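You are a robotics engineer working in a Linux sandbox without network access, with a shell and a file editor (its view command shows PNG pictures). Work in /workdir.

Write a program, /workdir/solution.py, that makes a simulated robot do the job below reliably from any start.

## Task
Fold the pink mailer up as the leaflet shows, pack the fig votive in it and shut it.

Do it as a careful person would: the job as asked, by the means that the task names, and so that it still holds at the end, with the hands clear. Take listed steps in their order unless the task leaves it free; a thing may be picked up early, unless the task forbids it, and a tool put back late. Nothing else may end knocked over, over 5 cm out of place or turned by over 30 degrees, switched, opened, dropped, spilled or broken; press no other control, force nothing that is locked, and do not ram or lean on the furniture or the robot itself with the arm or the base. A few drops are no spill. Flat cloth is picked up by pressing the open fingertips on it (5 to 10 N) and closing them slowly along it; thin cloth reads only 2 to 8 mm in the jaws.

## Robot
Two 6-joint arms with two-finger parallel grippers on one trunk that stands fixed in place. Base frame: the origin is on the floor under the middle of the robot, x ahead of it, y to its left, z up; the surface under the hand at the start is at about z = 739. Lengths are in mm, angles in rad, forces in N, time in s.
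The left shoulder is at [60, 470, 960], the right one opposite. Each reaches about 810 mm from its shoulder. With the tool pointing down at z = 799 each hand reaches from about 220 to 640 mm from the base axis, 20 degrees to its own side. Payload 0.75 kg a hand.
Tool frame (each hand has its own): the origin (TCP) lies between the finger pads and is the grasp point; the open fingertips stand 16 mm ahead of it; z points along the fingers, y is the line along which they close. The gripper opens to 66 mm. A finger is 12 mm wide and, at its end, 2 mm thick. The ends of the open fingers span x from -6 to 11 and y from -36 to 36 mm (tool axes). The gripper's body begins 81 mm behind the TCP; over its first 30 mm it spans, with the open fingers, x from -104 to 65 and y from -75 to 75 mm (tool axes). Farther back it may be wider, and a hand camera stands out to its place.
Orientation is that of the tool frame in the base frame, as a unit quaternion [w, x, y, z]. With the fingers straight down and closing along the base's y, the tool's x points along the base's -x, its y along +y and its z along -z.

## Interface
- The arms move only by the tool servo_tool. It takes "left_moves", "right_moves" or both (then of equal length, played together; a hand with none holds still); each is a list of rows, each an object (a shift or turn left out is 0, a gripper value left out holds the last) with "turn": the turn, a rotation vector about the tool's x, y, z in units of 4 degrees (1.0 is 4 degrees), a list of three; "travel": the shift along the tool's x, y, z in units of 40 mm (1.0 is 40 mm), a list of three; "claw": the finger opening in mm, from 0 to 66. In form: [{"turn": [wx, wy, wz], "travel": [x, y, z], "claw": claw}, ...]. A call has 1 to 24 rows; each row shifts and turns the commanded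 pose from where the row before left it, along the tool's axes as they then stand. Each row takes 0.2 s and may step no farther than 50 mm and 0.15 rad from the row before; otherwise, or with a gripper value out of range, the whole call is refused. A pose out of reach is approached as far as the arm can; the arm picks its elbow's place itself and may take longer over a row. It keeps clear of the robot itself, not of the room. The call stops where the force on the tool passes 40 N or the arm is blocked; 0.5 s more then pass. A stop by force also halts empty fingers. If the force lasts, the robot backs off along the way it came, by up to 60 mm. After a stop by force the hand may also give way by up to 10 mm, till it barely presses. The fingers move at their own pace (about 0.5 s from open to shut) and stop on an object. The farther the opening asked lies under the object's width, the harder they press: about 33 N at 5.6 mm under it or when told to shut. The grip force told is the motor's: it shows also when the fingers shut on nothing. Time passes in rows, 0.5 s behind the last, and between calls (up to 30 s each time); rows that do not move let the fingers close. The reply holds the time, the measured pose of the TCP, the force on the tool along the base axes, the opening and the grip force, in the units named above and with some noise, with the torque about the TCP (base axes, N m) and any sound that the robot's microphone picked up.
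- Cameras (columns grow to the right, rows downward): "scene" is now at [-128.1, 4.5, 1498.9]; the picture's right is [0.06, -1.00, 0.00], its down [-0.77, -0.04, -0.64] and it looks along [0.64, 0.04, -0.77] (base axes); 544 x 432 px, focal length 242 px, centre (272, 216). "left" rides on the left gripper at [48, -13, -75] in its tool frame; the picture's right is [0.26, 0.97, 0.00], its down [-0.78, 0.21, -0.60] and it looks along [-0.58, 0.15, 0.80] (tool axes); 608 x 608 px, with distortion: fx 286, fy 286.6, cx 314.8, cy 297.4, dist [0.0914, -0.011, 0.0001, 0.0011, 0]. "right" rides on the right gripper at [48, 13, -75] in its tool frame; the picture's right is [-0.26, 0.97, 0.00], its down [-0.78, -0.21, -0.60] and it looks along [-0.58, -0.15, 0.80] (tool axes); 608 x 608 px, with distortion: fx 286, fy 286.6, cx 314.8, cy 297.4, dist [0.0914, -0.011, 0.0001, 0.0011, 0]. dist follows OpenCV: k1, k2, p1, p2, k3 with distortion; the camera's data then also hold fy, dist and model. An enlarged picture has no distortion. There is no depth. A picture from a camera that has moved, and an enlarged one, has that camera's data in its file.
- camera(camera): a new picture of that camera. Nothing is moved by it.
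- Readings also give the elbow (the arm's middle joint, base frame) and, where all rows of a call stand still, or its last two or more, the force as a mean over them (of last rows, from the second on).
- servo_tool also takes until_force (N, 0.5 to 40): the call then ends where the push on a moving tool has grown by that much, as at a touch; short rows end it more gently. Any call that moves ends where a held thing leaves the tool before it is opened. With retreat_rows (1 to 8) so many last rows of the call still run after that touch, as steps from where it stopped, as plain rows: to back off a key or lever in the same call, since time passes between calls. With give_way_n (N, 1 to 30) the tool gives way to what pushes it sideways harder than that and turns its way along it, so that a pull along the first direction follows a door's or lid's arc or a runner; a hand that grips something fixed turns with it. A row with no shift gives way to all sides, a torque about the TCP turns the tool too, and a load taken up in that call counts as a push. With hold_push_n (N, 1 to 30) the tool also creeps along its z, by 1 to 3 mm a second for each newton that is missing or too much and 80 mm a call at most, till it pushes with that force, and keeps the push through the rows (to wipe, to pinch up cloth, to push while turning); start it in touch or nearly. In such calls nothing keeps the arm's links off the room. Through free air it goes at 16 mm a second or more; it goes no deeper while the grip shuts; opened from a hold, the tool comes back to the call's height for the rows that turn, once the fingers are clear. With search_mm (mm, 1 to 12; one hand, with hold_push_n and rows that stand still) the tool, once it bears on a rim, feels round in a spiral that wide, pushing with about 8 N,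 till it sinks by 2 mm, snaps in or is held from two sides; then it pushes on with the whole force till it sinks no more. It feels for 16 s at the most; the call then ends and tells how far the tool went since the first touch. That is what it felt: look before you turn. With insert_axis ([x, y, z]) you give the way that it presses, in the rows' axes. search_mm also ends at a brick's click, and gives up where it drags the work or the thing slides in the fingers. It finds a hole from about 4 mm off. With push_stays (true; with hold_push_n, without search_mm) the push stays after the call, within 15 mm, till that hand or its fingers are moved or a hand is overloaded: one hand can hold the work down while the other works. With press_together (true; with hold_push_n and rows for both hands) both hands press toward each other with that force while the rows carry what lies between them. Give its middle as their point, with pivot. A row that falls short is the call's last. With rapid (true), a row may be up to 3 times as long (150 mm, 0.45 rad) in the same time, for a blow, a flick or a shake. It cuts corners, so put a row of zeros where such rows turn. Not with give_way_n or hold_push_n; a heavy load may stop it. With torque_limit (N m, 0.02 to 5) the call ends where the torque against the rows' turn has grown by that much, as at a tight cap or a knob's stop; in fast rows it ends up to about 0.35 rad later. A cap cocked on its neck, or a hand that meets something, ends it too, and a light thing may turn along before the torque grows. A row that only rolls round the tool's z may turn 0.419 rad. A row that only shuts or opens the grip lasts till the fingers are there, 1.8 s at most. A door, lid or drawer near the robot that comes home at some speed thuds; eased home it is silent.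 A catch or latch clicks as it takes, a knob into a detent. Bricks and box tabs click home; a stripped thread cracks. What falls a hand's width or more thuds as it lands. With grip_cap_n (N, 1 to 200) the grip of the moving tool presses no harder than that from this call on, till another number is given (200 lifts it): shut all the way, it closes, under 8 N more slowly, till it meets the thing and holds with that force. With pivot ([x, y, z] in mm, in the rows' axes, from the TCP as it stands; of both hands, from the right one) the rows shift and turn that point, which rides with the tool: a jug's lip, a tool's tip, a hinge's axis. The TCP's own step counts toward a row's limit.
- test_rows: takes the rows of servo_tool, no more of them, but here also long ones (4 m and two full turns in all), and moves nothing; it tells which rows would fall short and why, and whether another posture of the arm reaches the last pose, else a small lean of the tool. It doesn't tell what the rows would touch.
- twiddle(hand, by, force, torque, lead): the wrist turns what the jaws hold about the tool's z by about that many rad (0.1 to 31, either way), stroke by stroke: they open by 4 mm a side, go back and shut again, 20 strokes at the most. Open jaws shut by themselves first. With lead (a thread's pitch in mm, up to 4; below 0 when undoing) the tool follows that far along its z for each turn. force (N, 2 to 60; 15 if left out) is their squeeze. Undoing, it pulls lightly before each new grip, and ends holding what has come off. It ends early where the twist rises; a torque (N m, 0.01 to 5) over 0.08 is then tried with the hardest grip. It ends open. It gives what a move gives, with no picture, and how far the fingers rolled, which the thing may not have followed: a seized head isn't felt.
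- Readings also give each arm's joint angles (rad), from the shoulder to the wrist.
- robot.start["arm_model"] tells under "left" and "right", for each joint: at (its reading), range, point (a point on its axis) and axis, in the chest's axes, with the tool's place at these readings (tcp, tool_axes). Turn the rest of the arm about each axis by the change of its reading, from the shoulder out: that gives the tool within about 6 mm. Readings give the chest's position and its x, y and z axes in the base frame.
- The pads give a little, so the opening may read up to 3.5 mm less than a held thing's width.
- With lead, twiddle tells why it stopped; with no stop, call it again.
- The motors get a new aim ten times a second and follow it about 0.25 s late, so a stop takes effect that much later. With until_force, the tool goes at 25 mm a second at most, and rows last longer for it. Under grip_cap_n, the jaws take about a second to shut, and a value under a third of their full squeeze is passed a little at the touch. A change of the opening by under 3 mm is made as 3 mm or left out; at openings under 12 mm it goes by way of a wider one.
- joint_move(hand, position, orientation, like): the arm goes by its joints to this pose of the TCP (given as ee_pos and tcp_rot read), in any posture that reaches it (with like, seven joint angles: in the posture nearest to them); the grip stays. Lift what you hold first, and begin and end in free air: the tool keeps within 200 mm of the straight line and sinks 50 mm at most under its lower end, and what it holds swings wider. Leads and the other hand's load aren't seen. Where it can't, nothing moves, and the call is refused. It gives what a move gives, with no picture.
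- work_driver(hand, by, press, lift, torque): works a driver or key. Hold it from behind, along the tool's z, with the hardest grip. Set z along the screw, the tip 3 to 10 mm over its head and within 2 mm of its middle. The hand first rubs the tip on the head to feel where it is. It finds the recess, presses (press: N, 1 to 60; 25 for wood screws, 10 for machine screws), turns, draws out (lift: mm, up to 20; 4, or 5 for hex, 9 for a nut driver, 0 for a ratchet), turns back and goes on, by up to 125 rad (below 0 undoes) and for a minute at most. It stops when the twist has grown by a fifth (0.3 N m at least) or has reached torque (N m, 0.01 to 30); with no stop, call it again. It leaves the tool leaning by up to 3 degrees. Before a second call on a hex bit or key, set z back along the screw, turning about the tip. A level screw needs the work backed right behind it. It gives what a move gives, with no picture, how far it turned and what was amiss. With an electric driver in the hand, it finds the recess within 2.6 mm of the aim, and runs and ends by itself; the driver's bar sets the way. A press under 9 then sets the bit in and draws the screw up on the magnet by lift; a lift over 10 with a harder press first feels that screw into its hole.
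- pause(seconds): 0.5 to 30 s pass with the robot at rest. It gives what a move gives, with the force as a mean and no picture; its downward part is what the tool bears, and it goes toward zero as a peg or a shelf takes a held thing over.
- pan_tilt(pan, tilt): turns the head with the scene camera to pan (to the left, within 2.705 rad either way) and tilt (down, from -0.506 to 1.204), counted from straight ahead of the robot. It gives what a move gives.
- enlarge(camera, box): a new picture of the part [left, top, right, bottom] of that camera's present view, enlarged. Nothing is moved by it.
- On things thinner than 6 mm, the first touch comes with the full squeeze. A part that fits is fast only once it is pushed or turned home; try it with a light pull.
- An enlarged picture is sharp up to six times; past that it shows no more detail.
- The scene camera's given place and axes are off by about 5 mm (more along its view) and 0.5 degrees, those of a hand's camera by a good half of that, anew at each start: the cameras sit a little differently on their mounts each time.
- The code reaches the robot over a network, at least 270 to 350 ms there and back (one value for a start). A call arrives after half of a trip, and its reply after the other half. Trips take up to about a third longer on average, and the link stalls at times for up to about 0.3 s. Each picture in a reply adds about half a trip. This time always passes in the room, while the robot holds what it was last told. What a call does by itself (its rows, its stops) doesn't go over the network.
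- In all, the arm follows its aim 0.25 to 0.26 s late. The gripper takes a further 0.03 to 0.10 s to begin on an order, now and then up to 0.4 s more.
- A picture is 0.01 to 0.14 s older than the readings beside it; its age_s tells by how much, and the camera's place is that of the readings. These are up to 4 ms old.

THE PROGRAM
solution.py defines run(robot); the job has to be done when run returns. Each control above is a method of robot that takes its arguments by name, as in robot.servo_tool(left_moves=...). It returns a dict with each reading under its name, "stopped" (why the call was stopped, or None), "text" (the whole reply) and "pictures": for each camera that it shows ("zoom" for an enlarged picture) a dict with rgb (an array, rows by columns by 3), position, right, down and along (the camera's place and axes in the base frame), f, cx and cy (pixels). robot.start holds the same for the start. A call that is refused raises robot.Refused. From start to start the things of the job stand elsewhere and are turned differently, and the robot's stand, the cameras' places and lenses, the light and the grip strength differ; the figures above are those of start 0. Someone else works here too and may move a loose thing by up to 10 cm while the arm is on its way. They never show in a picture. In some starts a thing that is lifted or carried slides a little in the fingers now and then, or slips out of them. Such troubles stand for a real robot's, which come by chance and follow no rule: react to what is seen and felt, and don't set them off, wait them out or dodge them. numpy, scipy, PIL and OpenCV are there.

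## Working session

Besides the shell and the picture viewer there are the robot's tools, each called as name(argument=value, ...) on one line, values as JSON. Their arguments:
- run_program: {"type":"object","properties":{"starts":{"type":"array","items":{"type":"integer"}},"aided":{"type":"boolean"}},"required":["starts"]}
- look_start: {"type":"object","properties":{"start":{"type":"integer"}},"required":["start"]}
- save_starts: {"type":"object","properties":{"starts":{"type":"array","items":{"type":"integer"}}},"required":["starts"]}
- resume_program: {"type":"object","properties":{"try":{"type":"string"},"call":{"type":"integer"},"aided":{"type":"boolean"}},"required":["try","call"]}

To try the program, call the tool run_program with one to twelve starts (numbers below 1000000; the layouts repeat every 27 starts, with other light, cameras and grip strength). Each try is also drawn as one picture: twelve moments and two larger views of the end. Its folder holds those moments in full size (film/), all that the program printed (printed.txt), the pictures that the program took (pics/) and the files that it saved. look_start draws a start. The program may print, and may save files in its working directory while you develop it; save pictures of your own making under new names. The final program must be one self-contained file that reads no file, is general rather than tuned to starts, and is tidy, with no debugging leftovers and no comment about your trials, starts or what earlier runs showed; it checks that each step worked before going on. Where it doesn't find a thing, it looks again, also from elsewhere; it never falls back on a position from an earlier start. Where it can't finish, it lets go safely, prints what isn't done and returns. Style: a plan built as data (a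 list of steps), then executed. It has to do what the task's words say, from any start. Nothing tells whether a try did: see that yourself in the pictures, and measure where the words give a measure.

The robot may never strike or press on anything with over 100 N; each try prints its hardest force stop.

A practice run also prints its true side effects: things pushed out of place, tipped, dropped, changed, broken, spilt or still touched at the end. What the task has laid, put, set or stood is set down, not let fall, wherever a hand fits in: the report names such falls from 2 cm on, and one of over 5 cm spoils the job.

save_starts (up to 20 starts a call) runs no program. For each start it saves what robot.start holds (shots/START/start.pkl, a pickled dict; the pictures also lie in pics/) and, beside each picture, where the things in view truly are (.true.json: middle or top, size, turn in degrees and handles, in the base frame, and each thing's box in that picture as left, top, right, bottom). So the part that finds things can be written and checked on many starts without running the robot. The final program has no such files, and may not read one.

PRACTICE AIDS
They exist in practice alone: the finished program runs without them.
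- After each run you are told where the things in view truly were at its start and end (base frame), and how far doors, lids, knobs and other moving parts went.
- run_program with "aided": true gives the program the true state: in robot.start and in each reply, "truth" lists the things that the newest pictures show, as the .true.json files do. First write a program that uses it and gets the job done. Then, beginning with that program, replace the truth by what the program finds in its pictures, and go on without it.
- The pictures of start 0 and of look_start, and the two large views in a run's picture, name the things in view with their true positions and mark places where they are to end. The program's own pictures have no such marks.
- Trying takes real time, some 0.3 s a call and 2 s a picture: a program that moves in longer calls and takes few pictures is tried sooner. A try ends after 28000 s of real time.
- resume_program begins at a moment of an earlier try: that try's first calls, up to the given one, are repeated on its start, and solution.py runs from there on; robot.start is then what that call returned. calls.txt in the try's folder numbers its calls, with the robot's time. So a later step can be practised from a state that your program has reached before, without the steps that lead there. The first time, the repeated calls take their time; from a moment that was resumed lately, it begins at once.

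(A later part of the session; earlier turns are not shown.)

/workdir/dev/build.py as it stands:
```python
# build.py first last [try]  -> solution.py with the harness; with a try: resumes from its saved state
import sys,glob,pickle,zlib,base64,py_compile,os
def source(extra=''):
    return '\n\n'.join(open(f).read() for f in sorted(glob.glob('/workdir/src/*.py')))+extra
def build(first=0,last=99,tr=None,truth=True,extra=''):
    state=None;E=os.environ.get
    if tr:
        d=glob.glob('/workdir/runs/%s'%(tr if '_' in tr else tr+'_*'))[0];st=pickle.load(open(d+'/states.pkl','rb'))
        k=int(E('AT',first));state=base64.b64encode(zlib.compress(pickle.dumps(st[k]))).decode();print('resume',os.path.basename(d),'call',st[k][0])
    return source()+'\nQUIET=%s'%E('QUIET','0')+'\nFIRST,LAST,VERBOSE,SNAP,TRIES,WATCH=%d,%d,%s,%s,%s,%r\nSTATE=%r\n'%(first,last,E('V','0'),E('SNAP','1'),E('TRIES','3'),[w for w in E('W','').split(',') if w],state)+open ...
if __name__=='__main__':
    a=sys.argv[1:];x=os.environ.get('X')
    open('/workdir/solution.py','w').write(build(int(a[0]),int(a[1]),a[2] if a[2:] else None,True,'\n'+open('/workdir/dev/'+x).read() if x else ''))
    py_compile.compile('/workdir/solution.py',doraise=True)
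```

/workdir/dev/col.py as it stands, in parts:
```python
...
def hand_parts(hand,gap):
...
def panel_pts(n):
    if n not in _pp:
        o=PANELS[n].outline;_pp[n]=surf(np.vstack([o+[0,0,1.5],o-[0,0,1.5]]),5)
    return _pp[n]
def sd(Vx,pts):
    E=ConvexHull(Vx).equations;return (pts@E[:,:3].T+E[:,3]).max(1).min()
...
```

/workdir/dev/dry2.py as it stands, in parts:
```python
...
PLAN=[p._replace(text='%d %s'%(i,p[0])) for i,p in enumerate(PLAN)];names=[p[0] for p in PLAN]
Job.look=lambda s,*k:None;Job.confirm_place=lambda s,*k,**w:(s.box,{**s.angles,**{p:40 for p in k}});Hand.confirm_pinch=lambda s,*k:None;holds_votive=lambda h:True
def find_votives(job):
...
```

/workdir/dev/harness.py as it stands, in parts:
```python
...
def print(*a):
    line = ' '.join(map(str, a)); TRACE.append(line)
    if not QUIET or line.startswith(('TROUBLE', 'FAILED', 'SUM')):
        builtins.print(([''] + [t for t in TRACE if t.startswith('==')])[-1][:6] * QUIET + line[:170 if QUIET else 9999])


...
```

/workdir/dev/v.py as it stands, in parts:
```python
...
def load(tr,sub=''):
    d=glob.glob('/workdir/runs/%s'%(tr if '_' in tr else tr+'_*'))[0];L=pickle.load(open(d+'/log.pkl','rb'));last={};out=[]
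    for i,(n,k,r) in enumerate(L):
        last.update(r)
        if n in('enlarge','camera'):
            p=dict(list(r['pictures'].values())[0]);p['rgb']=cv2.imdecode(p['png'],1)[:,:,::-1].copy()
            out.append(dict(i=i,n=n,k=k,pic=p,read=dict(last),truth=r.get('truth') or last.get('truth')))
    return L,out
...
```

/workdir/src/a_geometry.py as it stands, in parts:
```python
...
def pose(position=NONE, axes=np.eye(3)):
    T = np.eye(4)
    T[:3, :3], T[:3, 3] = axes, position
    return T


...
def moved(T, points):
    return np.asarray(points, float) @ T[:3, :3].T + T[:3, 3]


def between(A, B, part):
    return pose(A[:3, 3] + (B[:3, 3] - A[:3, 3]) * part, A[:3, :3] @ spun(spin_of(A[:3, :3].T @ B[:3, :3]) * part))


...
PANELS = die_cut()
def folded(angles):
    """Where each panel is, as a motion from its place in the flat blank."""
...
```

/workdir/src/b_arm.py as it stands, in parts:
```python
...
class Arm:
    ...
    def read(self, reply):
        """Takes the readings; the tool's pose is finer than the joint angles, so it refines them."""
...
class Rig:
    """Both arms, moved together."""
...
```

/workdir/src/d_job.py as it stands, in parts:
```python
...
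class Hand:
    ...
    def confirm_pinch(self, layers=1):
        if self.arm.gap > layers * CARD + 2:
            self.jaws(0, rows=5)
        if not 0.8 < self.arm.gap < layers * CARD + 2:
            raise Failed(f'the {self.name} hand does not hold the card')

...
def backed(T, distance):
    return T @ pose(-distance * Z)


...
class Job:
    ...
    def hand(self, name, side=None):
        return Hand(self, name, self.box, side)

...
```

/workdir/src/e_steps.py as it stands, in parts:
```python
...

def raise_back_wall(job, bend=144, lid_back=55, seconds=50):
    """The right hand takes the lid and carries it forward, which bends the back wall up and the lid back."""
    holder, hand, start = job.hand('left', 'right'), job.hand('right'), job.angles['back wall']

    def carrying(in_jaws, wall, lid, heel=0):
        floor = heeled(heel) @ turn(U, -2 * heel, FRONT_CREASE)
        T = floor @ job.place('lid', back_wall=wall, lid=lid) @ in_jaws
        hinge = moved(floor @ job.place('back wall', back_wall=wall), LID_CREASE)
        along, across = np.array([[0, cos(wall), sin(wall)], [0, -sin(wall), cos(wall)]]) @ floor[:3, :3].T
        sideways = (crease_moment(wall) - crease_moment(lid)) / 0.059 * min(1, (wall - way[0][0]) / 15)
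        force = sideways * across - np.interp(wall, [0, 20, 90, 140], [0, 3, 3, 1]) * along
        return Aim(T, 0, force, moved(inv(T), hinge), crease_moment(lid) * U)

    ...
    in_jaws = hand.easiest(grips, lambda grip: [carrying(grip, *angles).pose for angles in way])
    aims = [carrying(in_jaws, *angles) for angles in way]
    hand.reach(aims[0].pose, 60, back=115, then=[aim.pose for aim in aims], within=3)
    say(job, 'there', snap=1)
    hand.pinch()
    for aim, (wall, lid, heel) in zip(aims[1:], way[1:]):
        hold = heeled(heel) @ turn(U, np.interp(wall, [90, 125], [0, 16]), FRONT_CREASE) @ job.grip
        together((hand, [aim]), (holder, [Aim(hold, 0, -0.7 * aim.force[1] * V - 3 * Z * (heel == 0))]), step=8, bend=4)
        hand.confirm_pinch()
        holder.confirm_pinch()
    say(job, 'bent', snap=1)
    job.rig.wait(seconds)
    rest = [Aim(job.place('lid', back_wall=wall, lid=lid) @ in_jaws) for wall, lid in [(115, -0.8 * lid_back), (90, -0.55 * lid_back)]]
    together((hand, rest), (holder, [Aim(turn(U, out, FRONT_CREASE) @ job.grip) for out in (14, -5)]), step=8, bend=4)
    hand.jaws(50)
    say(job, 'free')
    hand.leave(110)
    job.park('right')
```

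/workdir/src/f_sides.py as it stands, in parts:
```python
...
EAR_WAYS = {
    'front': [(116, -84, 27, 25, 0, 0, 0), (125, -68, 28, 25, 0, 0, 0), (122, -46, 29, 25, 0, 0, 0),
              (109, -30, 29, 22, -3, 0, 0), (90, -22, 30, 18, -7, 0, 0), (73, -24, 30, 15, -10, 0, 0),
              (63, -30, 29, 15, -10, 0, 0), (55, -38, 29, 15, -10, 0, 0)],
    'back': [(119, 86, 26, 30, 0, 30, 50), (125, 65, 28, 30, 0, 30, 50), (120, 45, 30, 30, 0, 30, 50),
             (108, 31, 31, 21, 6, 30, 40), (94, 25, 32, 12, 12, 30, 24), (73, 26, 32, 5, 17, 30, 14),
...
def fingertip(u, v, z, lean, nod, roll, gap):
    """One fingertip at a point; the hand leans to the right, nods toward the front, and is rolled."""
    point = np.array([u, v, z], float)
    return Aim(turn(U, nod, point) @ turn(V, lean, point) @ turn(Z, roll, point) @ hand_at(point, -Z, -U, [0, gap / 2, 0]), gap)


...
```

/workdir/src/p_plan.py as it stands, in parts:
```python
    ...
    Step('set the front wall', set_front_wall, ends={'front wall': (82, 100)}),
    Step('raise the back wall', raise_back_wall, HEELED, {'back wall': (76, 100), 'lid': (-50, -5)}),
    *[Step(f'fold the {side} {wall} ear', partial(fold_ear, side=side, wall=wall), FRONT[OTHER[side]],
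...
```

```bash
cd /workdir; for d in runs/074* runs/071*; do echo "$d"; sed -n '/== 7/,/== 8/p' $d/trace.txt | grep "  bent\|  free" | cut -c1-175 | sed 's/|l[^|]*//' ; sed -n '/== 17/,/== 18/p' $d/trace.txt | grep "  bent" | head -1| cut -c1-150; done; cd dev; cat > t1.py <<'E'
import glob,pickle,numpy as np
for d in sorted(glob.glob('/workdir/runs/07[14]*')):
    L=pickle.load(open(d+'/log.pkl','rb'));s=''
    for h in('left','right'):
        f=[r[h+'_grasp_force'] for n,k,r in L if h+'_grasp_force' in r and 1<r[h+'_finger_gap']<3.5]
        s+=' %s %.0f'%(h,np.percentile(f,80)) if f else ''
    print(d[-12:],s)
E
python t1.py
```

```text
runs/074_start109
  bent box -2,1,0 -3/0 f=71 b=137 lid=-36 Lbe=-2 Lo=0 Rbe=-2 |r 42,-3,113 e-5,-12,2 r0,0,2 F9,-1,16 g4 
  free box 1,1,1 -1/0 f=91 b=81 lid=-26 Lbe=-6 Lt=1 Rbe=-6 |r 47,95,124 e0,1,-1 r0,0,0 F-2,1,-1 g50 
  bent box -1,-2,0 -2/0 fig 24,7,20/0 lid=-21 tuck=132 |l -50,66,153 e0,2,-2 r-1,0,0 F-3,-4,9 g2 
runs/074_start110
  bent box -3,0,0 -1/0 f=72 b=139 lid=-45 Lbe=-5 Lo=0 Rbe=-5 |r 45,8,113 e-2,-2,2 r1,0,0 F10,2,15 g3 
  free box 0,0,1 -1/1 f=92 b=81 lid=-29 Lbe=-9 Lt=1 Rbe=-9 |r 48,96,124 e1,2,-1 r0,0,0 F3,-2,3 g50 
  bent box -2,-3,0 0/0 fig 23,5,20/0 lid=-24 tuck=133 |l -51,69,151 e0,2,-2 r-1,0,0 F-2,-3,8 g2 
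runs/074_start111
  bent box -2,2,0 -1/0 f=71 b=139 lid=-42 Lbe=-4 Lo=0 Rbe=-4 |r 43,3,114 e-4,-6,3 r0,0,1 F6,1,15 g3 
  free box 1,2,1 0/1 f=91 b=81 lid=-29 Lbe=-7 Lt=1 Rbe=-7 |r 47,94,125 e0,0,0 r0,0,0 F4,-2,4 g50 
  bent box 0,-2,0 -1/0 lid=-20 tuck=131 |l -51,66,153 e-1,3,-2 r-1,0,0 F-1,-2,10 g2 
runs/074_start112
  bent box -3,1,0 -1/0 f=72 b=139 lid=-45 Lbe=-5 Lo=0 Rbe=-5 |r 43,6,114 e-4,-4,4 r0,0,0 F11,2,16 g3 
  free box 0,1,1 -1/1 f=92 b=81 lid=-30 Lbe=-9 Lt=1 Rbe=-9 |r 46,94,128 e-1,0,4 r0,0,0 F1,-1,-4 g50 
  bent box 0,-1,0 0/0 f=89 lid=-20 tuck=131 |l -50,65,153 e0,2,-2 r-1,0,0 F-2,-5,7 g2 
runs/074_start114
  bent box -2,-1,0 -1/0 f=72 b=138 lid=-40 Lbe=-3 Lo=0 Rbe=-3 |r 44,3,111 e-3,-7,0 r0,-1,1 F8,3,13 g4 
  free box 1,0,2 -1/1 f=92 b=79 lid=-26 Lbe=-1 Lt=1 Rbe=-1 |r 48,96,124 e1,2,-1 r0,0,0 F5,-2,5 g50 
  bent box 0,-2,0 -1/0 f=89 lid=-22 tuck=131 |l -51,69,152 e0,0,-2 r-1,0,0 F-2,-5,8 g2 
runs/074_start115
  bent box -6,0,0 0/0 f=72 b=139 lid=-44 Lbe=-4 Lo=0 Rbe=-4 Rlidw=2 |r 45,8,109 e-2,-2,-1 r0,-1,0 F19,4,15 g3 
  free box -4,2,1 1/0 f=92 b=80 lid=-27 Lbe=-1 Lt=1 Rbe=-1 |r 44,94,124 e-3,0,-1 r0,0,0 F5,-1,4 g50 
  bent box -1,-4,0 -2/0 fig 22,5,20/0 lid=-20 tuck=131 |l -50,65,153 e0,1,-2 r-1,1,0 F-1,-5,9 g2 
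runs/074_start116
  bent box -1,0,0 -2/0 f=71 b=137 lid=-34 Lbe=-2 Rbe=-2 |r 44,-2,111 e-3,-12,1 r0,-1,1 F-1,3,12 g4 
  free box 1,1,1 -1/1 f=91 b=80 lid=-20 |r 47,95,123 e0,2,-2 r0,0,0 F4,-3,3 g50 
  bent box 4,23,14 -7/13 fig 29,55,27/13 lid=30 tuck=89 Lt=95 Li=85 Rlidw=8 |l -45,45,158 e5,-7,3 r-2,-1,-2 F-4,-14,20 g4 
runs/074_start117
  bent box -4,2,0 -1/0 f=72 b=139 lid=-43 Lbe=-5 Lo=0 Rbe=-5 |r 44,6,113 e-3,-4,2 r0,0,0 F11,2,13 g3 
  free box -1,3,1 -1/1 f=92 b=81 lid=-29 Lbe=-8 Lt=1 Rbe=-8 |r 46,95,124 e-1,1,-1 r0,0,0 F2,-2,5 g50 
  bent box -1,-2,0 -1/0 lid=-20 tuck=131 |l -50,65,153 e0,1,-2 r-1,0,0 F-1,-2,9 g2 
runs/071_start11
  bent box -5,1,0 0/0 f=71 b=140 lid=-42 Lbe=-5 Lo=0 Rbe=-5 Rlidw=3 |r 44,4,113 e-3,-5,2 r0,0,0 F15,2,15 g4 
  free box -2,1,1 0/1 f=92 b=81 lid=-28 Lbe=-7 Lt=1 Rbe=-7 Rlidw=2 |r 46,96,125 e-1,2,0 r0,0,0 F0,0,-1 g50 
runs/071_start12
  bent box -3,-1,0 -1/0 f=72 b=139 lid=-44 Lbe=-5 Lo=-0 Rbe=-5 |r 44,4,115 e-3,-6,4 r0,0,0 F0,3,14 g3 
  free box -2,0,0 0/0 f=92 b=84 lid=-28 Lbe=-13 Lt=1 Rbe=-13 |r 46,96,125 e-1,2,0 r0,0,0 F-1,1,0 g50 
  bent box -2,-2,0 -2/0 fig 22,10,20/0 b=90 lid=-21 tuck=131 |l -51,67,152 e0,2,-2 r-1,0,0 F0,-4,8 g2 
runs/071_start13
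runs/071_start14
  bent box -6,2,0 0/0 f=72 b=140 lid=-45 Lbe=-6 Lo=0 Rbe=-6 |r 45,8,112 e-2,-2,2 r0,-1,0 F8,4,13 g3 
  free box -3,2,1 0/1 f=92 b=83 lid=-30 Lbe=-13 Lt=1 Rbe=-13 |r 47,95,124 e0,1,0 r0,0,0 F0,-1,0 g50 
  bent box -1,-1,0 -1/0 lid=-20 tuck=131 |l -51,66,154 e-1,2,-2 r-1,0,0 F-1,-1,9 g2 
runs/071_start15
  bent box -3,1,0 -2/0 f=71 b=139 lid=-39 Lbe=-4 Lo=0 Rbe=-4 |r 43,0,114 e-4,-10,3 r0,0,1 F13,-2,18 g4 
  free box 0,1,1 -1/1 f=92 b=82 lid=-28 Lbe=-10 Lt=1 Rbe=-10 |r 48,97,124 e1,3,-1 r0,0,0 F3,-1,3 g51 
  bent box -1,-2,0 -1/0 fig 22,5,20/0 tuck=133 |l -50,69,151 e-1,2,-2 r-1,0,0 F0,-2,8 g2 
runs/071_start17
  bent box -6,1,0 0/0 f=72 b=140 lid=-46 Lbe=-6 Lo=0 Rbe=-6 |r 44,8,115 e-3,-2,5 r1,0,0 F10,2,15 g3 
  free box -2,3,1 -1/1 f=92 b=82 lid=-30 Lbe=-11 Lt=1 Rbe=-11 |r 47,96,128 e0,2,3 r0,0,0 F-1,1,0 g50 
  bent box 0,-1,0 0/0 lid=-23 tuck=132 |l -51,68,152 e-1,1,-2 r-1,0,0 F-2,-3,9 g2 
/071_start11  left 27 right 27
/071_start12  left 33 right 33
/071_start13  left 28
/071_start14  left 33 right 33
/071_start15  left 27 right 27
/071_start17  left 30 right 30
074_start109  left 28 right 28
074_start110  left 33 right 33
074_start111  left 32 right 32
074_start112  left 33 right 33
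074_start114  left 33 right 33
074_start115  left 33 right 33
074_start116  left 24 right 24
074_start117  left 33 right 33
```

```bash
cd /workdir; sed -n '/== 9/,/== 14/p' runs/074_start116/trace.txt | cut -c1-190
```

```text
== 9 fold the right front ear (335, 753s)
  held box 0,0,0 0/0 Rfe=154 |l -44,-58,30 e1,0,-1 r0,0,0 F-1,-1,8 g2 |r 56,-36,31 e1,2,2 r0,0,0 F9,-5,1 g0 
  end box 0,0,0 0/0 Rfe=88 
== 10 fold the left back ear (345, 779s)
  seen 460 0.97 err 0,1,0 Rlidw-9
  holds box 0,-3,0 1/0 |r 45,-60,32 e0,-2,1 r0,0,0 F4,-4,7 g2 
  seen 443 0.97 err -1,1,0 Rlidw-9
  held box 5,4,1 -4/1 b=75 Lbe=141 Llidw=123 |l -58,41,28 e-1,1,1 r0,0,1 F-7,-3,3 g14 |r 45,-57,32 e1,0,0 r-1,0,-1 F4,-2,10 g2 
  seen 459 0.86 err 0,1,0 Rlidw-9
  end box 0,-1,1 0/1 b=68 Lbe=80 
== 11 fold the left front ear (367, 823s)
  held box 0,-1,1 0/1 Lfe=155 Llidw=69 |l -54,-37,30 e1,1,1 r0,0,0 F-3,-2,2 g0 |r 43,-58,32 e1,0,0 r0,0,0 F1,-1,10 g2 
  seen 442 0.87 err 0,1,0 Rlidw-9
  end box 0,-1,1 0/1 Lfe=90 
== 12 raise the left outer wall (377, 848s)
  under box 2,-2,10 0/6 Ro=5 |l -176,-23,35 e0,2,1 r0,0,0 F-1,-4,5 g66 |r 49,-59,38 e2,0,2 r0,0,0 F-4,3,-4 g2 
  up box 2,-2,0 0/0 Lbe=89 Lo=89 Lt=7 Li=6 Ro=1 |l -51,-25,119 e-1,0,0 r0,0,0 F-6,-4,1 g66 |r 46,-59,32 e2,0,0 r0,0,0 F7,-3,8 g2 
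  seen 432 0.87 err 0,1,1 Rlidw-9
  end box 0,-1,0 -1/0 Lbe=80 Lo=43 Lt=1 
== 13 raise the right outer wall (392, 880s)
  seen 584 0.88 err 0,1,1 Llidw-69
  seen 434 0.86 err 0,1,1 Llidw-69
  holds box 0,-1,0 0/0 Li=1 |l -49,-59,30 e-4,-1,-1 r0,0,0 F0,1,16 g2 
  seen 453 0.84 err 0,1,0 Llidw-69
  under box 1,-1,10 0/6 |l -50,-58,37 e-2,-1,1 r0,0,0 F3,3,-4 g2 |r 176,-25,33 e0,0,-1 r0,0,0 F4,-4,5 g66 
  up box 1,-2,0 0/0 Ro=90 Rt=7 Ri=6 |l -48,-58,30 e-3,-2,-2 r-1,0,0 F-8,-2,8 g2 |r 51,-24,120 e2,1,2 r0,0,0 F10,-7,0 g66 
  seen 469 0.85 err -1,1,0 Llidw-69
  end box 1,-1,0 0/0 Ro=43 Rt=1 
== 14 lock the left inner wall (420, 934s)
```

```bash
cd /workdir; cat dev/col.py; cat dev/v.py; for d in runs/074* runs/071*; do echo $d $(sed -n '/== 8/,/== 12/p' $d/trace.txt | grep -v seen | grep -o ' \(b\|lid\|[LR]lidw\|[LR]be\)=-\?[0-9]*' | tr -d '\n'); done
```

```text
# clearance checks between hands, card, table and trunk
from scipy.spatial import ConvexHull
def _box(x,y,z): return np.array([(a,b,c) for a in x for b in y for c in z],float)
def hand_parts(hand,gap):
    P={};m=-SIGN[hand]
    for s in (-1,1):
        t=75;a=_box([-1.1,8.5],[gap/2,gap/2+2],[16]);b=_box([-1.1-.342*t,8.5+.226*t],[gap/2+.09*t,gap/2+2+.36*t],[16-t])
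        P['fing%+d'%s]=np.vstack([a,b,_box([-20,20],[gap/2+5,gap/2+35],[-81]),_box([-20,20],[gap/2+35],[-58])])*[1,s,1]
    P['rail']=_box([-20,20],[-75,75],[-81,-100]);P['body']=_box([-30,30],[-35,35],[-95,-200])
    P['cam']=np.vstack([_box([35],[-36,10],[-86]),_box([65],[-36,10],[-64]),_box([50],[-36,10],[-108]),_box([80],[-36,10],[-86])])*[1,m,1]
    P['dummy']=np.vstack([_box([-63,-111],[-22,22],[-96,-134]),_box([-20],[-22,22],[-96,-134])])
    return {k:v-TIP[:3,3] for k,v in P.items()}
def surf(Vx,step=7):
    H=ConvexHull(Vx);out=[]
    for s in H.simplices:
        a,b,c=Vx[s];n=int(max(norm(a-b),norm(a-c),norm(b-c))/step)+1
        out+=[a+(b-a)*i/n+(c-a)*j/n for i in range(n+1) for j in range(n+1-i)]
    return np.unique(np.round(out,1),axis=0)
_pp={}
def panel_pts(n):
    if n not in _pp:
        o=PANELS[n].outline;_pp[n]=surf(np.vstack([o+[0,0,1.5],o-[0,0,1.5]]),5)
    return _pp[n]
def sd(Vx,pts):
    E=ConvexHull(Vx).equations;return (pts@E[:,:3].T+E[:,3]).max(1).min()
BALLS=np.array([[0,35,10,66],[0,-35,10,66],[6,39,-41,83],[6,-39,-41,83],[9,-34,-93,103],[-28,64,-38,54],[-28,-64,-38,54],[3,37,-15,74],[3,-37,-15,74],[4,-17,-111,62.]])
def trunk_gap(T,h):
    W=moved(T,BALLS[:,:3]*[1,-SIGN[h],1]);return (np.hypot(np.maximum(W[:,0]-121,0),np.maximum(W[:,2]-801,0))-BALLS[:,3]).min()
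def clear(hands,B,angles,lim=8,z0=741,swing=None):
    """hands: {hand:(tip pose in base,gap)}"""
    out=[];PL=folded(angles);H={h:{k:moved(T,v) for k,v in hand_parts(h,g).items()} for h,(T,g) in hands.items()}
    for h in H:
        g=trunk_gap(hands[h][0]@inv(TIP),h)
        if g<lim: out.append((h[0]+' trunk',g))
        for k,v in H[h].items():
            if k[0]!='f' and v[:,2].min()-z0<lim: out.append((h[0]+' %s/table'%k,v[:,2].min()-z0))
            for n in PANELS:
                p=moved(B@PL[n],panel_pts(n))
                if norm(p.mean(0)-v.mean(0))>200: continue
                d=sd(v,p)
                if d<(15 if swing==h else lim if k[0]!='f' else -2.5): out.append((h[0]+' %s/%s'%(k,n),d))
    if len(H)==2:
        for k,v in H['left'].items():
            p=None
            for j,w in H['right'].items():
                if norm(v.mean(0)-w.mean(0))>190: continue
                p=surf(v,10) if p is None else p;d=sd(w,p)
                if d<lim+7: out.append(('L%s/R%s'%(k,j),d))
    return out
# vision test helpers
from build import build
import glob,pickle,time
exec(build(0,0,None,True));DRY=True
np.set_printoptions(suppress=True,linewidth=200,precision=2)
def load(tr,sub=''):
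    d=glob.glob('/workdir/runs/%s'%(tr if '_' in tr else tr+'_*'))[0];L=pickle.load(open(d+'/log.pkl','rb'));last={};out=[]
    for i,(n,k,r) in enumerate(L):
        last.update(r)
        if n in('enlarge','camera'):
            p=dict(list(r['pictures'].values())[0]);p['rgb']=cv2.imdecode(p['png'],1)[:,:,::-1].copy()
            out.append(dict(i=i,n=n,k=k,pic=p,read=dict(last),truth=r.get('truth') or last.get('truth')))
    return L,out
def overlay(view,box,angles,z=2,win=2):
    im=cv2.resize(np.uint8(view.rgb[:,:,::-1]),None,fx=z,fy=z,interpolation=cv2.INTER_CUBIC)
    e,px,st=match(view,box,angles,win);P=view.pixels(edge_places(e,box,angles))
    for p,s in zip(P,st):
        c=(255,128,0) if np.isnan(s) else (0,200,0) if s>.25 else (0,0,255)
        if abs(p).max()<3000: cv2.circle(im,tuple(int(x) for x in ((p+.5)*z-.5)*16),18,c,-1,cv2.LINE_AA,4)
    return im
def tile(ims,cols,path='/workdir/pics/a.png',w=None):
    H=max(i.shape[0] for i in ims);W=max(i.shape[1] for i in ims)
    ims=[cv2.copyMakeBorder(i,0,H-i.shape[0],0,W-i.shape[1],0) for i in ims]
    while len(ims)%cols: ims.append(ims[0]*0)
    im=np.vstack([np.hstack(ims[i:i+cols]) for i in range(0,len(ims),cols)])
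    if w: im=cv2.resize(im,None,fx=w/im.shape[1],fy=w/im.shape[1],interpolation=cv2.INTER_AREA)
    cv2.imwrite(path,im)
runs/074_start109 b=72 lid=-24 Rbe=153 Rbe=88 Lbe=154 Lbe=89
runs/074_start110 b=79 b=72 Rbe=156 Rbe=90 b=74 Lbe=154 Lbe=89
runs/074_start111 b=79 b=76 Rbe=151 b=73 Rbe=87 Lbe=153 Lbe=88
runs/074_start112 b=79 b=70 Rbe=156 Rbe=90 b=74 Lbe=154 Lbe=89
runs/074_start114 b=77 b=71 Rbe=153 Rlidw=-6 Rbe=88 b=74 Lbe=153 b=73 Lbe=88
runs/074_start115 b=78 Rbe=148 b=73 Rbe=85 b=71 Lbe=156 Lbe=90
runs/074_start116 b=78 b=81 lid=-17 Rbe=18 Rlidw=9 b=72 Rbe=154 Rbe=89 b=75 Lbe=141 Llidw=123 b=68 Lbe=80 Llidw=69
runs/074_start117 b=79 b=73 Rbe=154 Rbe=89 Lbe=154 Lbe=89
runs/071_start11 b=78 Rbe=-5 b=74 Rbe=154 Rlidw=-3 b=72 Rbe=89 b=75 Lbe=154 Lbe=89
runs/071_start12 b=82 b=71 Rbe=155 Rbe=89 b=73 Lbe=154 Lbe=89
runs/071_start13
runs/071_start14 b=80 b=73 lid=-28 Rbe=154 Rbe=89 Lbe=154 Lbe=89
runs/071_start15 b=80 b=73 lid=-26 Rbe=156 Rbe=90 b=75 lid=-23 Lbe=154 Lbe=89
runs/071_start17 b=79 b=76 Rbe=152 Rlidw=-5 b=74 Rbe=88 Lbe=153 Lbe=88
```

```bash
cd /workdir/dev; cat > t2.py <<'E'
from v import *
exec(open('col.py').read())
B=pose([0,0,741.])
def wing_gap(way,b,lid,ear=-10):
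    ang={'front wall':88,'back wall':b,'lid':lid,'right back ear':ear}
    PL=folded(ang);aims=[fingertip(*p) for p in way]
    seq=[(backed(aims[0].pose,d),aims[0].claw) for d in (70,50,30,15)]+[(a.pose,a.claw) for a in aims[:3]]
    out=[]
    wing=moved(B@PL['right lid wing'],panel_pts('right lid wing'));E=moved(B@PL['right back ear'],panel_pts('right back ear'))
    for T,g in seq:
        H={k:moved(B@T,v) for k,v in hand_parts('right',g).items()}
        d,k=min((sd(v,wing),k) for k,v in H.items())
        out.append('%s%.0f/e%.0f'%(k[:1]+k[-2:],d,min(sd(v,E) for v in H.values())))
    return ' '.join(out)
if __name__=='__main__':
  for b,lid in [(80,-30),(78,-24),(78,-17),(82,-17),(70,-17),(84,-10)]: print(b,lid,wing_gap(EAR_WAYS['back'],b,lid))
  T=fingertip(*EAR_WAYS['back'][0]);print(T.pose.round(2));
  for k,v in hand_parts('right',50).items(): p=moved(T.pose,v);print(k,p.min(0).round(),p.max(0).round())
  for b,lid in [(80,-30),(78,-17)]:
    print(moved(folded({'back wall':b,'lid':lid})['right lid wing'],PANELS['right lid wing'].outline).round().tolist())
  print(moved(folded({'back wall':78,'right back ear':-10})['right back ear'],PANELS['right back ear'].outline).round().tolist())
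E
python t2.py
```

```text
80 -30 f+125/e48 f+117/e28 f+110/e10 f+14/e9 f+1-1/e9 f+113/e-4 ril23/e10
78 -24 f+125/e48 f+117/e28 f+110/e9 f+14/e8 f+1-1/e8 f+112/e-3 ril21/e12
78 -17 f+124/e48 f+117/e28 f+110/e9 f+15/e8 f+12/e8 f+18/e-3 ril17/e12
82 -17 f+124/e47 f+117/e27 f+113/e11 f+110/e11 f+16/e11 f+16/e-4 ril13/e9
70 -17 f+127/e50 f+119/e30 f+111/e10 f+15/e2 f+1-0/e2 ril19/e1 ril26/e18
84 -10 f+127/e47 f+122/e27 cam14/e13 cam9/e13 cam5/e12 f+16/e-4 ril5/e8
[[ -0.75  -0.43  -0.5  129.83]
 [ -0.5    0.87   0.    64.35]
 [  0.43   0.25  -0.87  19.75]
 [  0.     0.     0.     1.  ]]
fing-1 [137.   4.  11.] [222.  52. 103.]
fing+1 [115.  81.  24.] [183. 128. 126.]
rail [134.  -9.  75.] [238. 141. 146.]
body [150.  21.  93.] [278. 112. 227.]
cam [108.  18. 113.] [162.  80. 156.]
dummy [194.  57.  62.] [300. 141. 145.]
[[77.0, 68.0, 62.0], [90.0, 69.0, 62.0], [103.0, 75.0, 69.0], [127.0, 97.0, 96.0], [127.0, 122.0, 125.0], [77.0, 133.0, 138.0]]
[[77.0, 70.0, 61.0], [90.0, 70.0, 62.0], [103.0, 75.0, 70.0], [127.0, 92.0, 101.0], [127.0, 110.0, 134.0], [77.0, 118.0, 149.0]]
[[85.0, 57.0, 4.0], [133.0, 65.0, 3.0], [136.0, 67.0, 6.0], [136.0, 74.0, 40.0], [112.0, 73.0, 55.0], [85.0, 68.0, 58.0]]
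```

```bash
cd /workdir/dev; cat > t3.py <<'E'
from t2 import *
def path_gap(way,b,lid,ear=-10):
    ang={'front wall':88,'back wall':b,'lid':lid,'right back ear':ear}
    PL=folded(ang);aims=[fingertip(*p) for p in way]
    seq=[(backed(aims[0].pose,d),aims[0].claw) for d in (70,50,30,15)]
    for a,c in zip(aims,aims[1:]): seq+=[(between(a.pose,c.pose,p),a.claw+(c.claw-a.claw)*p) for p in (0,.25,.5,.75)]
    wing=moved(B@PL['right lid wing'],panel_pts('right lid wing'))
    r=[min((sd(moved(B@T,v),wing),k) for k,v in hand_parts('right',g).items()) for T,g in seq]
    i=np.argmin([x[0] for x in r]);low=min(moved(T,v)[:,2].min() for T,g in seq for v in hand_parts('right',g).values())
    return '%s %.0f@%d low %.0f'%(r[i][1],r[i][0],i,low)
W0=EAR_WAYS['back']
for name,first in [('old',W0[:4]),('38',[(119,86,26,38,0,30,50),(125,65,28,38,0,30,50),(120,45,30,33,0,30,50),W0[3]]),('42',[(120,86,26,42,0,30,50),(125,65,28,40,0,30,50),(120,45,30,33,0,30,50),W0[3]]),('40n',[(120,86,26,40,4,30,50),(125,65,28,38,4,30,50),(120,45,30,33,4,30,50),W0[3]])]:
    print(name,[path_gap(first+W0[4:],b,lid) for b,lid in [(80,-30),(78,-17),(72,-25),(84,-10)]])
E
python t3.py
```

```text
old ['fing+1 -1@4 low 11', 'fing+1 1@5 low 11', 'fing+1 1@4 low 11', 'rail 3@17 low 11']
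38 ['fing+1 8@4 low 7', 'fing+1 11@5 low 7', 'fing+1 9@4 low 7', 'rail 3@17 low 7']
42 ['fing+1 14@4 low 6', 'fing+1 16@5 low 6', 'fing+1 14@4 low 6', 'rail 3@17 low 6']
40n ['fing+1 12@4 low 4', 'fing+1 13@4 low 4', 'fing+1 12@4 low 4', 'rail 3@17 low 4']
```

```bash
cd /workdir; python - <<'E'
def sub(f,a,b):
    s=open(f).read();assert s.count(a)==1,(f,a,s.count(a));open(f,'w').write(s.replace(a,b))
sub('src/f_sides.py',"[(119, 86, 26, 30, 0, 30, 50), (125, 65, 28, 30, 0, 30, 50), (120, 45, 30, 30, 0, 30, 50),","[(120, 86, 30, 42, 0, 30, 50), (125, 65, 31, 39, 0, 30, 50), (120, 45, 31, 32, 0, 30, 50),")
sub('src/e_steps.py',"np.interp(wall, [0, 20, 90, 140], [0, 3, 3, 1])","np.interp(wall, [0, 20, 90, 120], [0, 3, 3, 4])")
sub('src/e_steps.py','''        hand.confirm_pinch()
        holder.confirm_pinch()
''','''        hand.confirm_pinch(layers=2)
        holder.confirm_pinch(layers=2)
''')
E
cd dev; python - <<'E'
from t2 import *
exec(open('t3.py').read().split("W0=")[0].split('\n',1)[1])
print([path_gap(EAR_WAYS['back'],b,lid) for b,lid in [(80,-30),(78,-17),(72,-25),(84,-10)]])
E
(python dry2.py 8 10 0 1 > /tmp/d0.txt 2>&1 &); python dry2.py 8 10 2 7 8 > /tmp/d1.txt 2>&1; sleep 5; cat /tmp/d0.txt /tmp/d1.txt | grep -v "work\|  9 " | cut -c1-260; cd ..; W=wall,ear SNAP=0 python dev/build.py 7 11 074_start116
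```

```text
['fing+1 12@4 low 10', 'fing+1 14@5 low 10', 'fing+1 13@4 low 10', 'rail 3@17 low 10']
Traceback (most recent call last):
  File "<string>", line 1775, in dev_run
  File "<string>", line 1628, in carry_out
  File "<string>", line 1092, in raise_back_wall
TypeError: <lambda>() got an unexpected keyword argument 'layers'
start 0 [392.  53.] 49 calls 124 s
Traceback (most recent call last):
  File "<string>", line 1775, in dev_run
  File "<string>", line 1628, in carry_out
  File "<string>", line 1092, in raise_back_wall
TypeError: <lambda>() got an unexpected keyword argument 'layers'
start 1 [392. 124.] 49 calls 124 s
Traceback (most recent call last):
  File "<string>", line 1775, in dev_run
  File "<string>", line 1628, in carry_out
  File "<string>", line 1092, in raise_back_wall
TypeError: <lambda>() got an unexpected keyword argument 'layers'
start 2 [322. 124.] 49 calls 125 s
Traceback (most recent call last):
  File "<string>", line 1775, in dev_run
  File "<string>", line 1628, in carry_out
  File "<string>", line 1092, in raise_back_wall
TypeError: <lambda>() got an unexpected keyword argument 'layers'
start 7 [357. 159.] 49 calls 125 s
Traceback (most recent call last):
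  File "<string>", line 1775, in dev_run
  File "<string>", line 1628, in carry_out
  File "<string>", line 1092, in raise_back_wall
TypeError: <lambda>() got an unexpected keyword argument 'layers'
start 8 [428.  88.] 49 calls 125 s
resume 074_start116 call 194
```

resume_program(try="074_start116", call=194, aided=true)

```text
start 116: the program ran to its end; ended at 682 s after 97 calls; force stops 0; side effects: vt mailer front is still touched; picture: runs/075_start116/film.png
truly, at the start (base frame, mm): pink mailer middle [428.0, 88.0, 742.0], turned -45.0 degrees; fig votive middle [648.0, -89.0, 768.0], turned -37.0 degrees; pink mailer inside top [431.0, 91.0, 744.0], turned -45.0 degrees; pink mailer left outer wall middle [344.0, 172.0, 742.0], turned to -0.0 degrees (shut 90.0, open 0.0); pink mailer left wall top middle [321.0, 195.0, 742.0], turned to -0.0 degrees (shut 90.0, open 0.0); pink mailer left front ear middle [290.0, 106.0, 742.0], turned to 0.0 degrees (shut 90.0, open 0.0); pink mailer left inner wall middle [298.0, 218.0, 742.0], turned to -0.0 degrees (shut 90.0, open 0.0); pink mailer left back ear middle [410.0, 226.0, 743.0], turned to -0.0 degrees (shut 90.0, open 0.0); pink mailer front wall middle [367.0, 28.0, 742.0], turned to 0.0 degrees (shut 90.0, open 0.0); pink mailer back wall middle [489.0, 149.0, 743.0], turned to 0.2 degrees (shut 90.0, open 0.0); grey silicone mat middle [517.0, 160.0, 741.0], turned -135.0 degrees; pink mailer left lid wing middle [479.0, 279.0, 743.0], turned to 0.0 degrees (shut 90.0, open 0.0); pink mailer lid middle [548.0, 209.0, 743.0], turned to 0.1 degrees (shut 90.0, open 0.0); pink mailer right front ear middle [446.0, -49.0, 742.0], turned to 0.0 degrees (shut 90.0, open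 0.0); pink mailer right outer wall middle [511.0, 5.0, 742.0], turned to -0.0 degrees (shut 90.0, open 0.0); pink mailer right back ear middle [565.0, 71.0, 743.0], turned to -0.0 degrees (shut 90.0, open 0.0)
truly, at the end (base frame, mm): pink mailer middle [349.0, 90.0, 743.0], turned -89.0 degrees; fig votive middle [648.0, -89.0, 768.0], turned -37.0 degrees; pink mailer inside top [352.0, 90.0, 744.0], turned -89.0 degrees; pink mailer right front ear middle [317.0, 4.0, 771.0], turned to 87.5 degrees (shut 90.0, open 0.0); pink mailer front wall middle [291.0, 90.0, 771.0], turned to 88.3 degrees (shut 90.0, open 0.0); pink mailer right outer wall middle [350.0, -28.0, 742.0], turned to 0.0 degrees (shut 90.0, open 0.0); pink mailer right back ear middle [391.0, 5.0, 777.0], turned to 88.1 degrees (shut 90.0, open 0.0); pink mailer right wall top middle [350.0, -61.0, 742.0], turned to -0.0 degrees (shut 90.0, open 0.0); pink mailer back wall middle [414.0, 91.0, 771.0], turned to 71.3 degrees (shut 90.0, open 0.0); pink mailer left front ear middle [315.0, 174.0, 772.0], turned to 92.0 degrees (shut 90.0, open 0.0); pink mailer right inner wall middle [350.0, -93.0, 742.0], turned to -0.0 degrees (shut 90.0, open 0.0); pink mailer left back ear middle [389.0, 176.0, 778.0], turned to 88.2 degrees (shut 90.0, open 0.0); pink mailer right lid wing middle [463.0, -8.0, 839.0], turned to 1.4 degrees (shut 90.0, open 0.0); pink mailer left outer wall middle [347.0, 208.0, 743.0], turned to -0.2 degrees (shut 90.0, open 0.0); pink mailer lid middle [462.0, 91.0, 838.0], turned to -26.9 degrees (shut 90.0, open 0.0); pink mailer left wall top middle [347.0, 241.0, 743.0], turned to 1.2 degrees (shut 90.0, open 0.0)
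truly, parts that move: pink mailer left outer wall turns from 90 (shut) to 0 (open) degrees: -0 at the start, -0.2 to 2.6 on the way, -0.2 at the end; pink mailer left wall top turns from 90 (shut) to 0 (open) degrees: -0 at the start, -0 to 11.9 on the way, 1.2 at the end; pink mailer left front ear turns from 90 (shut) to 0 (open) degrees: 0 at the start, -10.6 to 159.5 on the way, 92 at the end; pink mailer left inner wall turns from 90 (shut) to 0 (open) degrees: -0 at the start, -0 to 10.6 on the way, 1.2 at the end; pink mailer left back ear turns from 90 (shut) to 0 (open) degrees: -0 at the start, -11.1 to 153.7 on the way, 88.2 at the end; pink mailer front wall turns from 90 (shut) to 0 (open) degrees: 0 at the start, 0 to 141.5 on the way, 88.3 at the end; pink mailer back wall turns from 90 (shut) to 0 (open) degrees: 0.2 at the start, -2.1 to 141.5 on the way, 71.3 at the end; pink mailer left lid wing turns from 90 (shut) to 0 (open) degrees: 0 at the start, 0 to 1.4 on the way, 1.3 at the end
== 7 raise the back wall (194, 426s)
  heeled box -20,0,65 1/25 fig 58,323,27/0 f=88 Lo=3 Lt=10 Li=9 |l -45,-57,74 e-1,0,0 r0,0,0 F0,-2,-4 g2 
  there box -18,3,69 1/25 Lt=8 |l -44,-55,77 e0,3,4 r0,0,0 F1,1,-4 g2 |r 30,190,81 e-1,0,-1 r0,0,0 F8,-6,3 g60 
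  bent box -5,-1,0 -2/0 f=71 b=136 lid=-44 Lo=0 |l -28,-61,18 e-6,1,0 r0,1,0 F3,7,0 g2 |r 45,11,113 e-2,1,2 r1,-1,0 F1,-2,16 g2 
  free box -3,0,0 -1/0 f=92 b=79 lid=-27 Lt=1 |l -24,-56,20 e-2,0,0 r0,0,-1 F-7,-6,5 g2 |r 48,94,121 e1,0,-4 r0,0,0 F5,-3,5 g50 
  end box 1,0,0 -1/0 Li=1 
== 8 fold the right back ear (226, 538s)
  holds box 2,0,0 -1/0 f=87 |l -45,-57,31 e0,1,0 r0,0,0 F2,1,14 g2 
  held box 0,-1,0 0/0 b=73 Rbe=153 |l -46,-59,31 e0,0,-1 r0,0,0 F1,2,14 g2 |r 56,39,28 e0,-1,0 r0,0,0 F7,-4,2 g13 
  end box 1,-1,0 0/0 Rbe=88 
== 9 fold the right front ear (248, 585s)
  held box 1,-1,0 0/0 Rfe=152 |l -46,-59,31 e0,0,0 r0,0,0 F1,2,16 g2 |r 55,-35,31 e0,3,2 r0,0,0 F9,-4,2 g0 
  end box 1,-1,0 0/0 Rfe=88 
== 10 fold the left back ear (258, 611s)
  holds box 0,-2,0 0/0 |r 45,-59,32 e0,-1,1 r0,0,0 F4,-4,6 g2 
  held box 0,0,0 -1/0 Lbe=153 |l -57,39,26 e-1,-2,-1 r0,0,0 F-5,-4,3 g14 |r 45,-58,32 e0,0,0 r0,0,0 F1,-1,8 g2 
  end box 0,-1,0 0/0 b=71 Lbe=88 
== 11 fold the left front ear (281, 656s)
  held box 0,-1,1 1/1 Lfe=160 |l -55,-40,30 e0,-2,1 r0,0,0 F4,7,-5 g0 |r 45,-58,32 e0,0,0 r0,0,0 F2,-1,9 g2 
  end box 0,0,1 0/1 Lfe=92 
SUM f=88 b=71 lid=-27 tuck=0 Llidw=1 Lo=-0 Lt=1 Li=1 Rlidw=1 Ro=0 Rt=-0 Ri=-0
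```

```bash
cd /workdir; sed -i 's/def raise_back_wall(job, bend=144,/def raise_back_wall(job, bend=146,/' src/e_steps.py; sed -i "s/{'back wall': (76, 100), 'lid': (-50, -5)}/{'back wall': (73, 100), 'lid': (-50, -12)}/" src/p_plan.py; sed -i 's/Hand.confirm_pinch=lambda s,\*k:None/Hand.confirm_pinch=lambda s,*k,**w:None/' dev/dry2.py; cd dev; (python dry2.py 7 10 0 1 > /tmp/d0.txt 2>&1 &); python dry2.py 7 10 2 7 8 > /tmp/d1.txt 2>&1; sleep 5; cat /tmp/d0.txt /tmp/d1.txt | grep -v "work\|  9 " | cut -c1-300; cd ..; W=lock,tuck,wing,lid SNAP=0 TRIES=4 python dev/build.py 12 99 075_start116
```

```text
start 0 [392.  53.] 110 calls 270 s
    8 fold the right back ear: Lcam/Rcam 13
    10 fold the left back ear: Lcam/Rcam 12
start 1 [392. 124.] 110 calls 269 s
    8 fold the right back ear: Lcam/Rcam 13
    10 fold the left back ear: Lcam/Rcam 13
start 2 [322. 124.] 110 calls 271 s
    7 raise the back wall: r cam/right outer wall 7
    8 fold the right back ear: Lcam/Rcam 13
    10 fold the left back ear: Lcam/Rcam 13
start 7 [357. 159.] 110 calls 270 s
    7 raise the back wall: r cam/right outer wall 7
    8 fold the right back ear: Lcam/Rcam 13
    10 fold the left back ear: Lcam/Rcam 13
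start 8 [428.  88.] 110 calls 270 s
    8 fold the right back ear: Lcam/Rcam 13
    10 fold the left back ear: Lcam/Rcam 12
resume 075_start116 call 291
```

resume_program(try="075_start116", call=291, aided=true)

```text
start 116: the program ran to its end; ended at 780 s after 34 calls; force stops 0; side effects: none; picture: runs/076_start116/film.png
truly, at the start (base frame, mm): pink mailer middle [428.0, 88.0, 742.0], turned -45.0 degrees; fig votive middle [648.0, -89.0, 768.0], turned -37.0 degrees; pink mailer inside top [431.0, 91.0, 744.0], turned -45.0 degrees; pink mailer left outer wall middle [344.0, 172.0, 742.0], turned to -0.0 degrees (shut 90.0, open 0.0); pink mailer left wall top middle [321.0, 195.0, 742.0], turned to -0.0 degrees (shut 90.0, open 0.0); pink mailer left front ear middle [290.0, 106.0, 742.0], turned to 0.0 degrees (shut 90.0, open 0.0); pink mailer left inner wall middle [298.0, 218.0, 742.0], turned to -0.0 degrees (shut 90.0, open 0.0); pink mailer left back ear middle [410.0, 226.0, 743.0], turned to -0.0 degrees (shut 90.0, open 0.0); pink mailer front wall middle [367.0, 28.0, 742.0], turned to 0.0 degrees (shut 90.0, open 0.0); pink mailer back wall middle [489.0, 149.0, 743.0], turned to 0.2 degrees (shut 90.0, open 0.0); grey silicone mat middle [517.0, 160.0, 741.0], turned -135.0 degrees; pink mailer left lid wing middle [479.0, 279.0, 743.0], turned to 0.0 degrees (shut 90.0, open 0.0); pink mailer lid middle [548.0, 209.0, 743.0], turned to 0.1 degrees (shut 90.0, open 0.0); pink mailer right front ear middle [446.0, -49.0, 742.0], turned to 0.0 degrees (shut 90.0, open 0.0); pink mailer right outer wall middle [511.0, 5.0, 742.0], turned to -0.0 degrees (shut 90.0, open 0.0); pink mailer right back ear middle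 [565.0, 71.0, 743.0], turned to -0.0 degrees (shut 90.0, open 0.0)
truly, at the end (base frame, mm): pink mailer middle [347.0, 83.0, 742.0], turned -90.0 degrees; fig votive middle [648.0, -90.0, 768.0], turned -37.0 degrees; pink mailer inside top [351.0, 83.0, 744.0], turned -90.0 degrees; pink mailer left inner wall middle [346.0, 243.0, 804.0], turned to 1.3 degrees (shut 90.0, open 0.0); pink mailer left wall top middle [346.0, 219.0, 783.0], turned to 1.3 degrees (shut 90.0, open 0.0); cling film box middle [467.0, 672.0, 931.0], turned -135.0 degrees; pink mailer left outer wall middle [346.0, 194.0, 762.0], turned to 39.8 degrees (shut 90.0, open 0.0); pink mailer left front ear middle [312.0, 168.0, 773.0], turned to 89.1 degrees (shut 90.0, open 0.0); baking paper roll middle [511.0, 645.0, 887.0], turned -135.0 degrees; pink mailer left back ear middle [431.0, 193.0, 743.0], turned to 1.2 degrees (shut 90.0, open 0.0); pink mailer left lid wing middle [517.0, 183.0, 743.0], turned to 1.3 degrees (shut 90.0, open 0.0); pink mailer right inner wall middle [349.0, -100.0, 744.0], turned to 0.3 degrees (shut 90.0, open 0.0); pink mailer front wall middle [288.0, 82.0, 771.0], turned to 84.8 degrees (shut 90.0, open 0.0); grey woven basket middle [533.0, 685.0, 858.0], turned -135.0 degrees; grey silicone mat middle [517.0, 160.0, 741.0], turned -135.0 degrees; pink mailer right wall top middle [348.0, -68.0, 743.0], turned to 0.5 degrees (shut 90.0, open 0.0)
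truly, parts that move: pink mailer left outer wall turns from 90 (shut) to 0 (open) degrees: -0 at the start, -0 to 84.6 on the way, 39.8 at the end; pink mailer left wall top turns from 90 (shut) to 0 (open) degrees: -0 at the start, -0 to 7.6 on the way, 1.3 at the end; pink mailer left front ear turns from 90 (shut) to 0 (open) degrees: 0 at the start, -1.2 to 155.1 on the way, 89.1 at the end; pink mailer left inner wall turns from 90 (shut) to 0 (open) degrees: -0 at the start, -0 to 6.7 on the way, 1.3 at the end; pink mailer left back ear turns from 90 (shut) to 0 (open) degrees: -0 at the start, -0 to 1.4 on the way, 1.2 at the end; pink mailer front wall turns from 90 (shut) to 0 (open) degrees: 0 at the start, 0 to 91.3 on the way, 84.8 at the end; pink mailer back wall turns from 90 (shut) to 0 (open) degrees: 0.2 at the start, -0.5 to 0.9 on the way, -0.2 at the end; pink mailer left lid wing turns from 90 (shut) to 0 (open) degrees: 0 at the start, 0 to 1.7 on the way, 1.3 at the end
== 12 raise the left outer wall (291, 682s)
  seen 444 0.47 err 0,1,1 b+74 Rbe+86 Lbe+87 lid-24
  seen 445 0.47 err 0,1,1 b+75 Rbe+86 Lbe+87 lid-23
  seen 444 0.48 err 0,1,1 b+74 Rbe+86 Lbe+87 lid-24
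  seen 443 0.47 err 0,1,1 b+76 Rbe+86 Lbe+87 lid-23
  seen 444 0.47 err 0,1,1 b+74 Rbe+86 Lbe+87 lid-24
  seen 444 0.47 err 0,1,1 b+74 Rbe+86 Lbe+87 lid-23
TROUBLE the mailer is not to be seen as it ought to stand ['is_done:1615']
  TROUBLE the mailer is not to be seen as it ought to stand box 7,-3,1 -1/1 fig 184,296,27/0 f=88 Lfe=89 Lo=40 Rfe=90 |r 46,-60,31 e1,-1,0 r0,-1,0 F3,-1,9 g2 
  seen 631 0.55 err 0,1,1 Lbe+87
  seen 632 0.56 err 0,1,1 Lbe+87
  seen 635 0.56 err 0,1,1 Lbe+87
  seen 632 0.56 err 0,1,1 Lbe+87
  seen 630 0.56 err 0,1,1 Lbe+87
  seen 633 0.56 err 0,1,1 Lbe+87
TROUBLE the mailer is not to be seen as it ought to stand ['is_done:1615']
  TROUBLE the mailer is not to be seen as it ought to stand box 7,-3,0 -1/0 f=85 
  seen 634 0.56 err 0,1,1 Lbe+87
  seen 634 0.56 err 0,1,1 Lbe+87
  seen 632 0.56 err 0,1,1 Lbe+87
  seen 634 0.56 err 0,1,1 Lbe+87
  seen 633 0.56 err 0,1,1 Lbe+87
  seen 632 0.56 err 0,1,1 Lbe+87
TROUBLE the mailer is not to be seen as it ought to stand ['is_done:1615']
  TROUBLE the mailer is not to be seen as it ought to stand box 7,-3,0 -1/0 
  seen 634 0.56 err 0,1,1 Lbe+87
  seen 630 0.56 err 0,1,1 Lbe+87
  seen 633 0.56 err 0,1,1 Lbe+87
  seen 633 0.56 err 0,1,1 Lbe+87
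  seen 632 0.56 err 0,1,1 Lbe+87
  seen 633 0.56 err 0,1,1 Lbe+87
TROUBLE the mailer is not to be seen as it ought to stand ['is_done:1615']
  TROUBLE the mailer is not to be seen as it ought to stand box 7,-3,0 -1/0 
FAILED the mailer is not to be seen as it ought to stand
SUM f=85 b=-0 lid=0 tuck=-1 Llidw=1 Lo=40 Lt=1 Li=1 Rlidw=0 Ro=1 Rt=0 Ri=0
```

```bash
cd /workdir; cat > dev/x_slip.py <<'E'
_send = Rig.send
DONE = set()
def send(self, orders, **o):
    step = self.robot.r.step
    for key, word, hand, least, rows in SLIPS:
        rs = orders.get(hand, [])
        if key not in DONE and word in step and len(rs) >= least and all(c == 0 for _, c in rs) and self.arms[hand].gap > 1:
            DONE.add(key); print('   [inject slip %s]' % key)
            wide = min(self.arms[hand].gap + 12, 66)
            orders = {**orders, hand: [(T, wide if i in rows else c) for i, (T, c) in enumerate(rs)]}
    return _send(self, orders, **o)
Rig.send = send
SLIPS = [('heel', 'back wall', 'left', 22, range(19, 23)), ('votive', 'votive', 'right', 9, range(4, 9))]
E
X=x_slip.py W=back\ wall,votive SNAP=0 TRIES=4 python dev/build.py 7 16 074_start117
```

```text
resume 074_start117 call 193
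```

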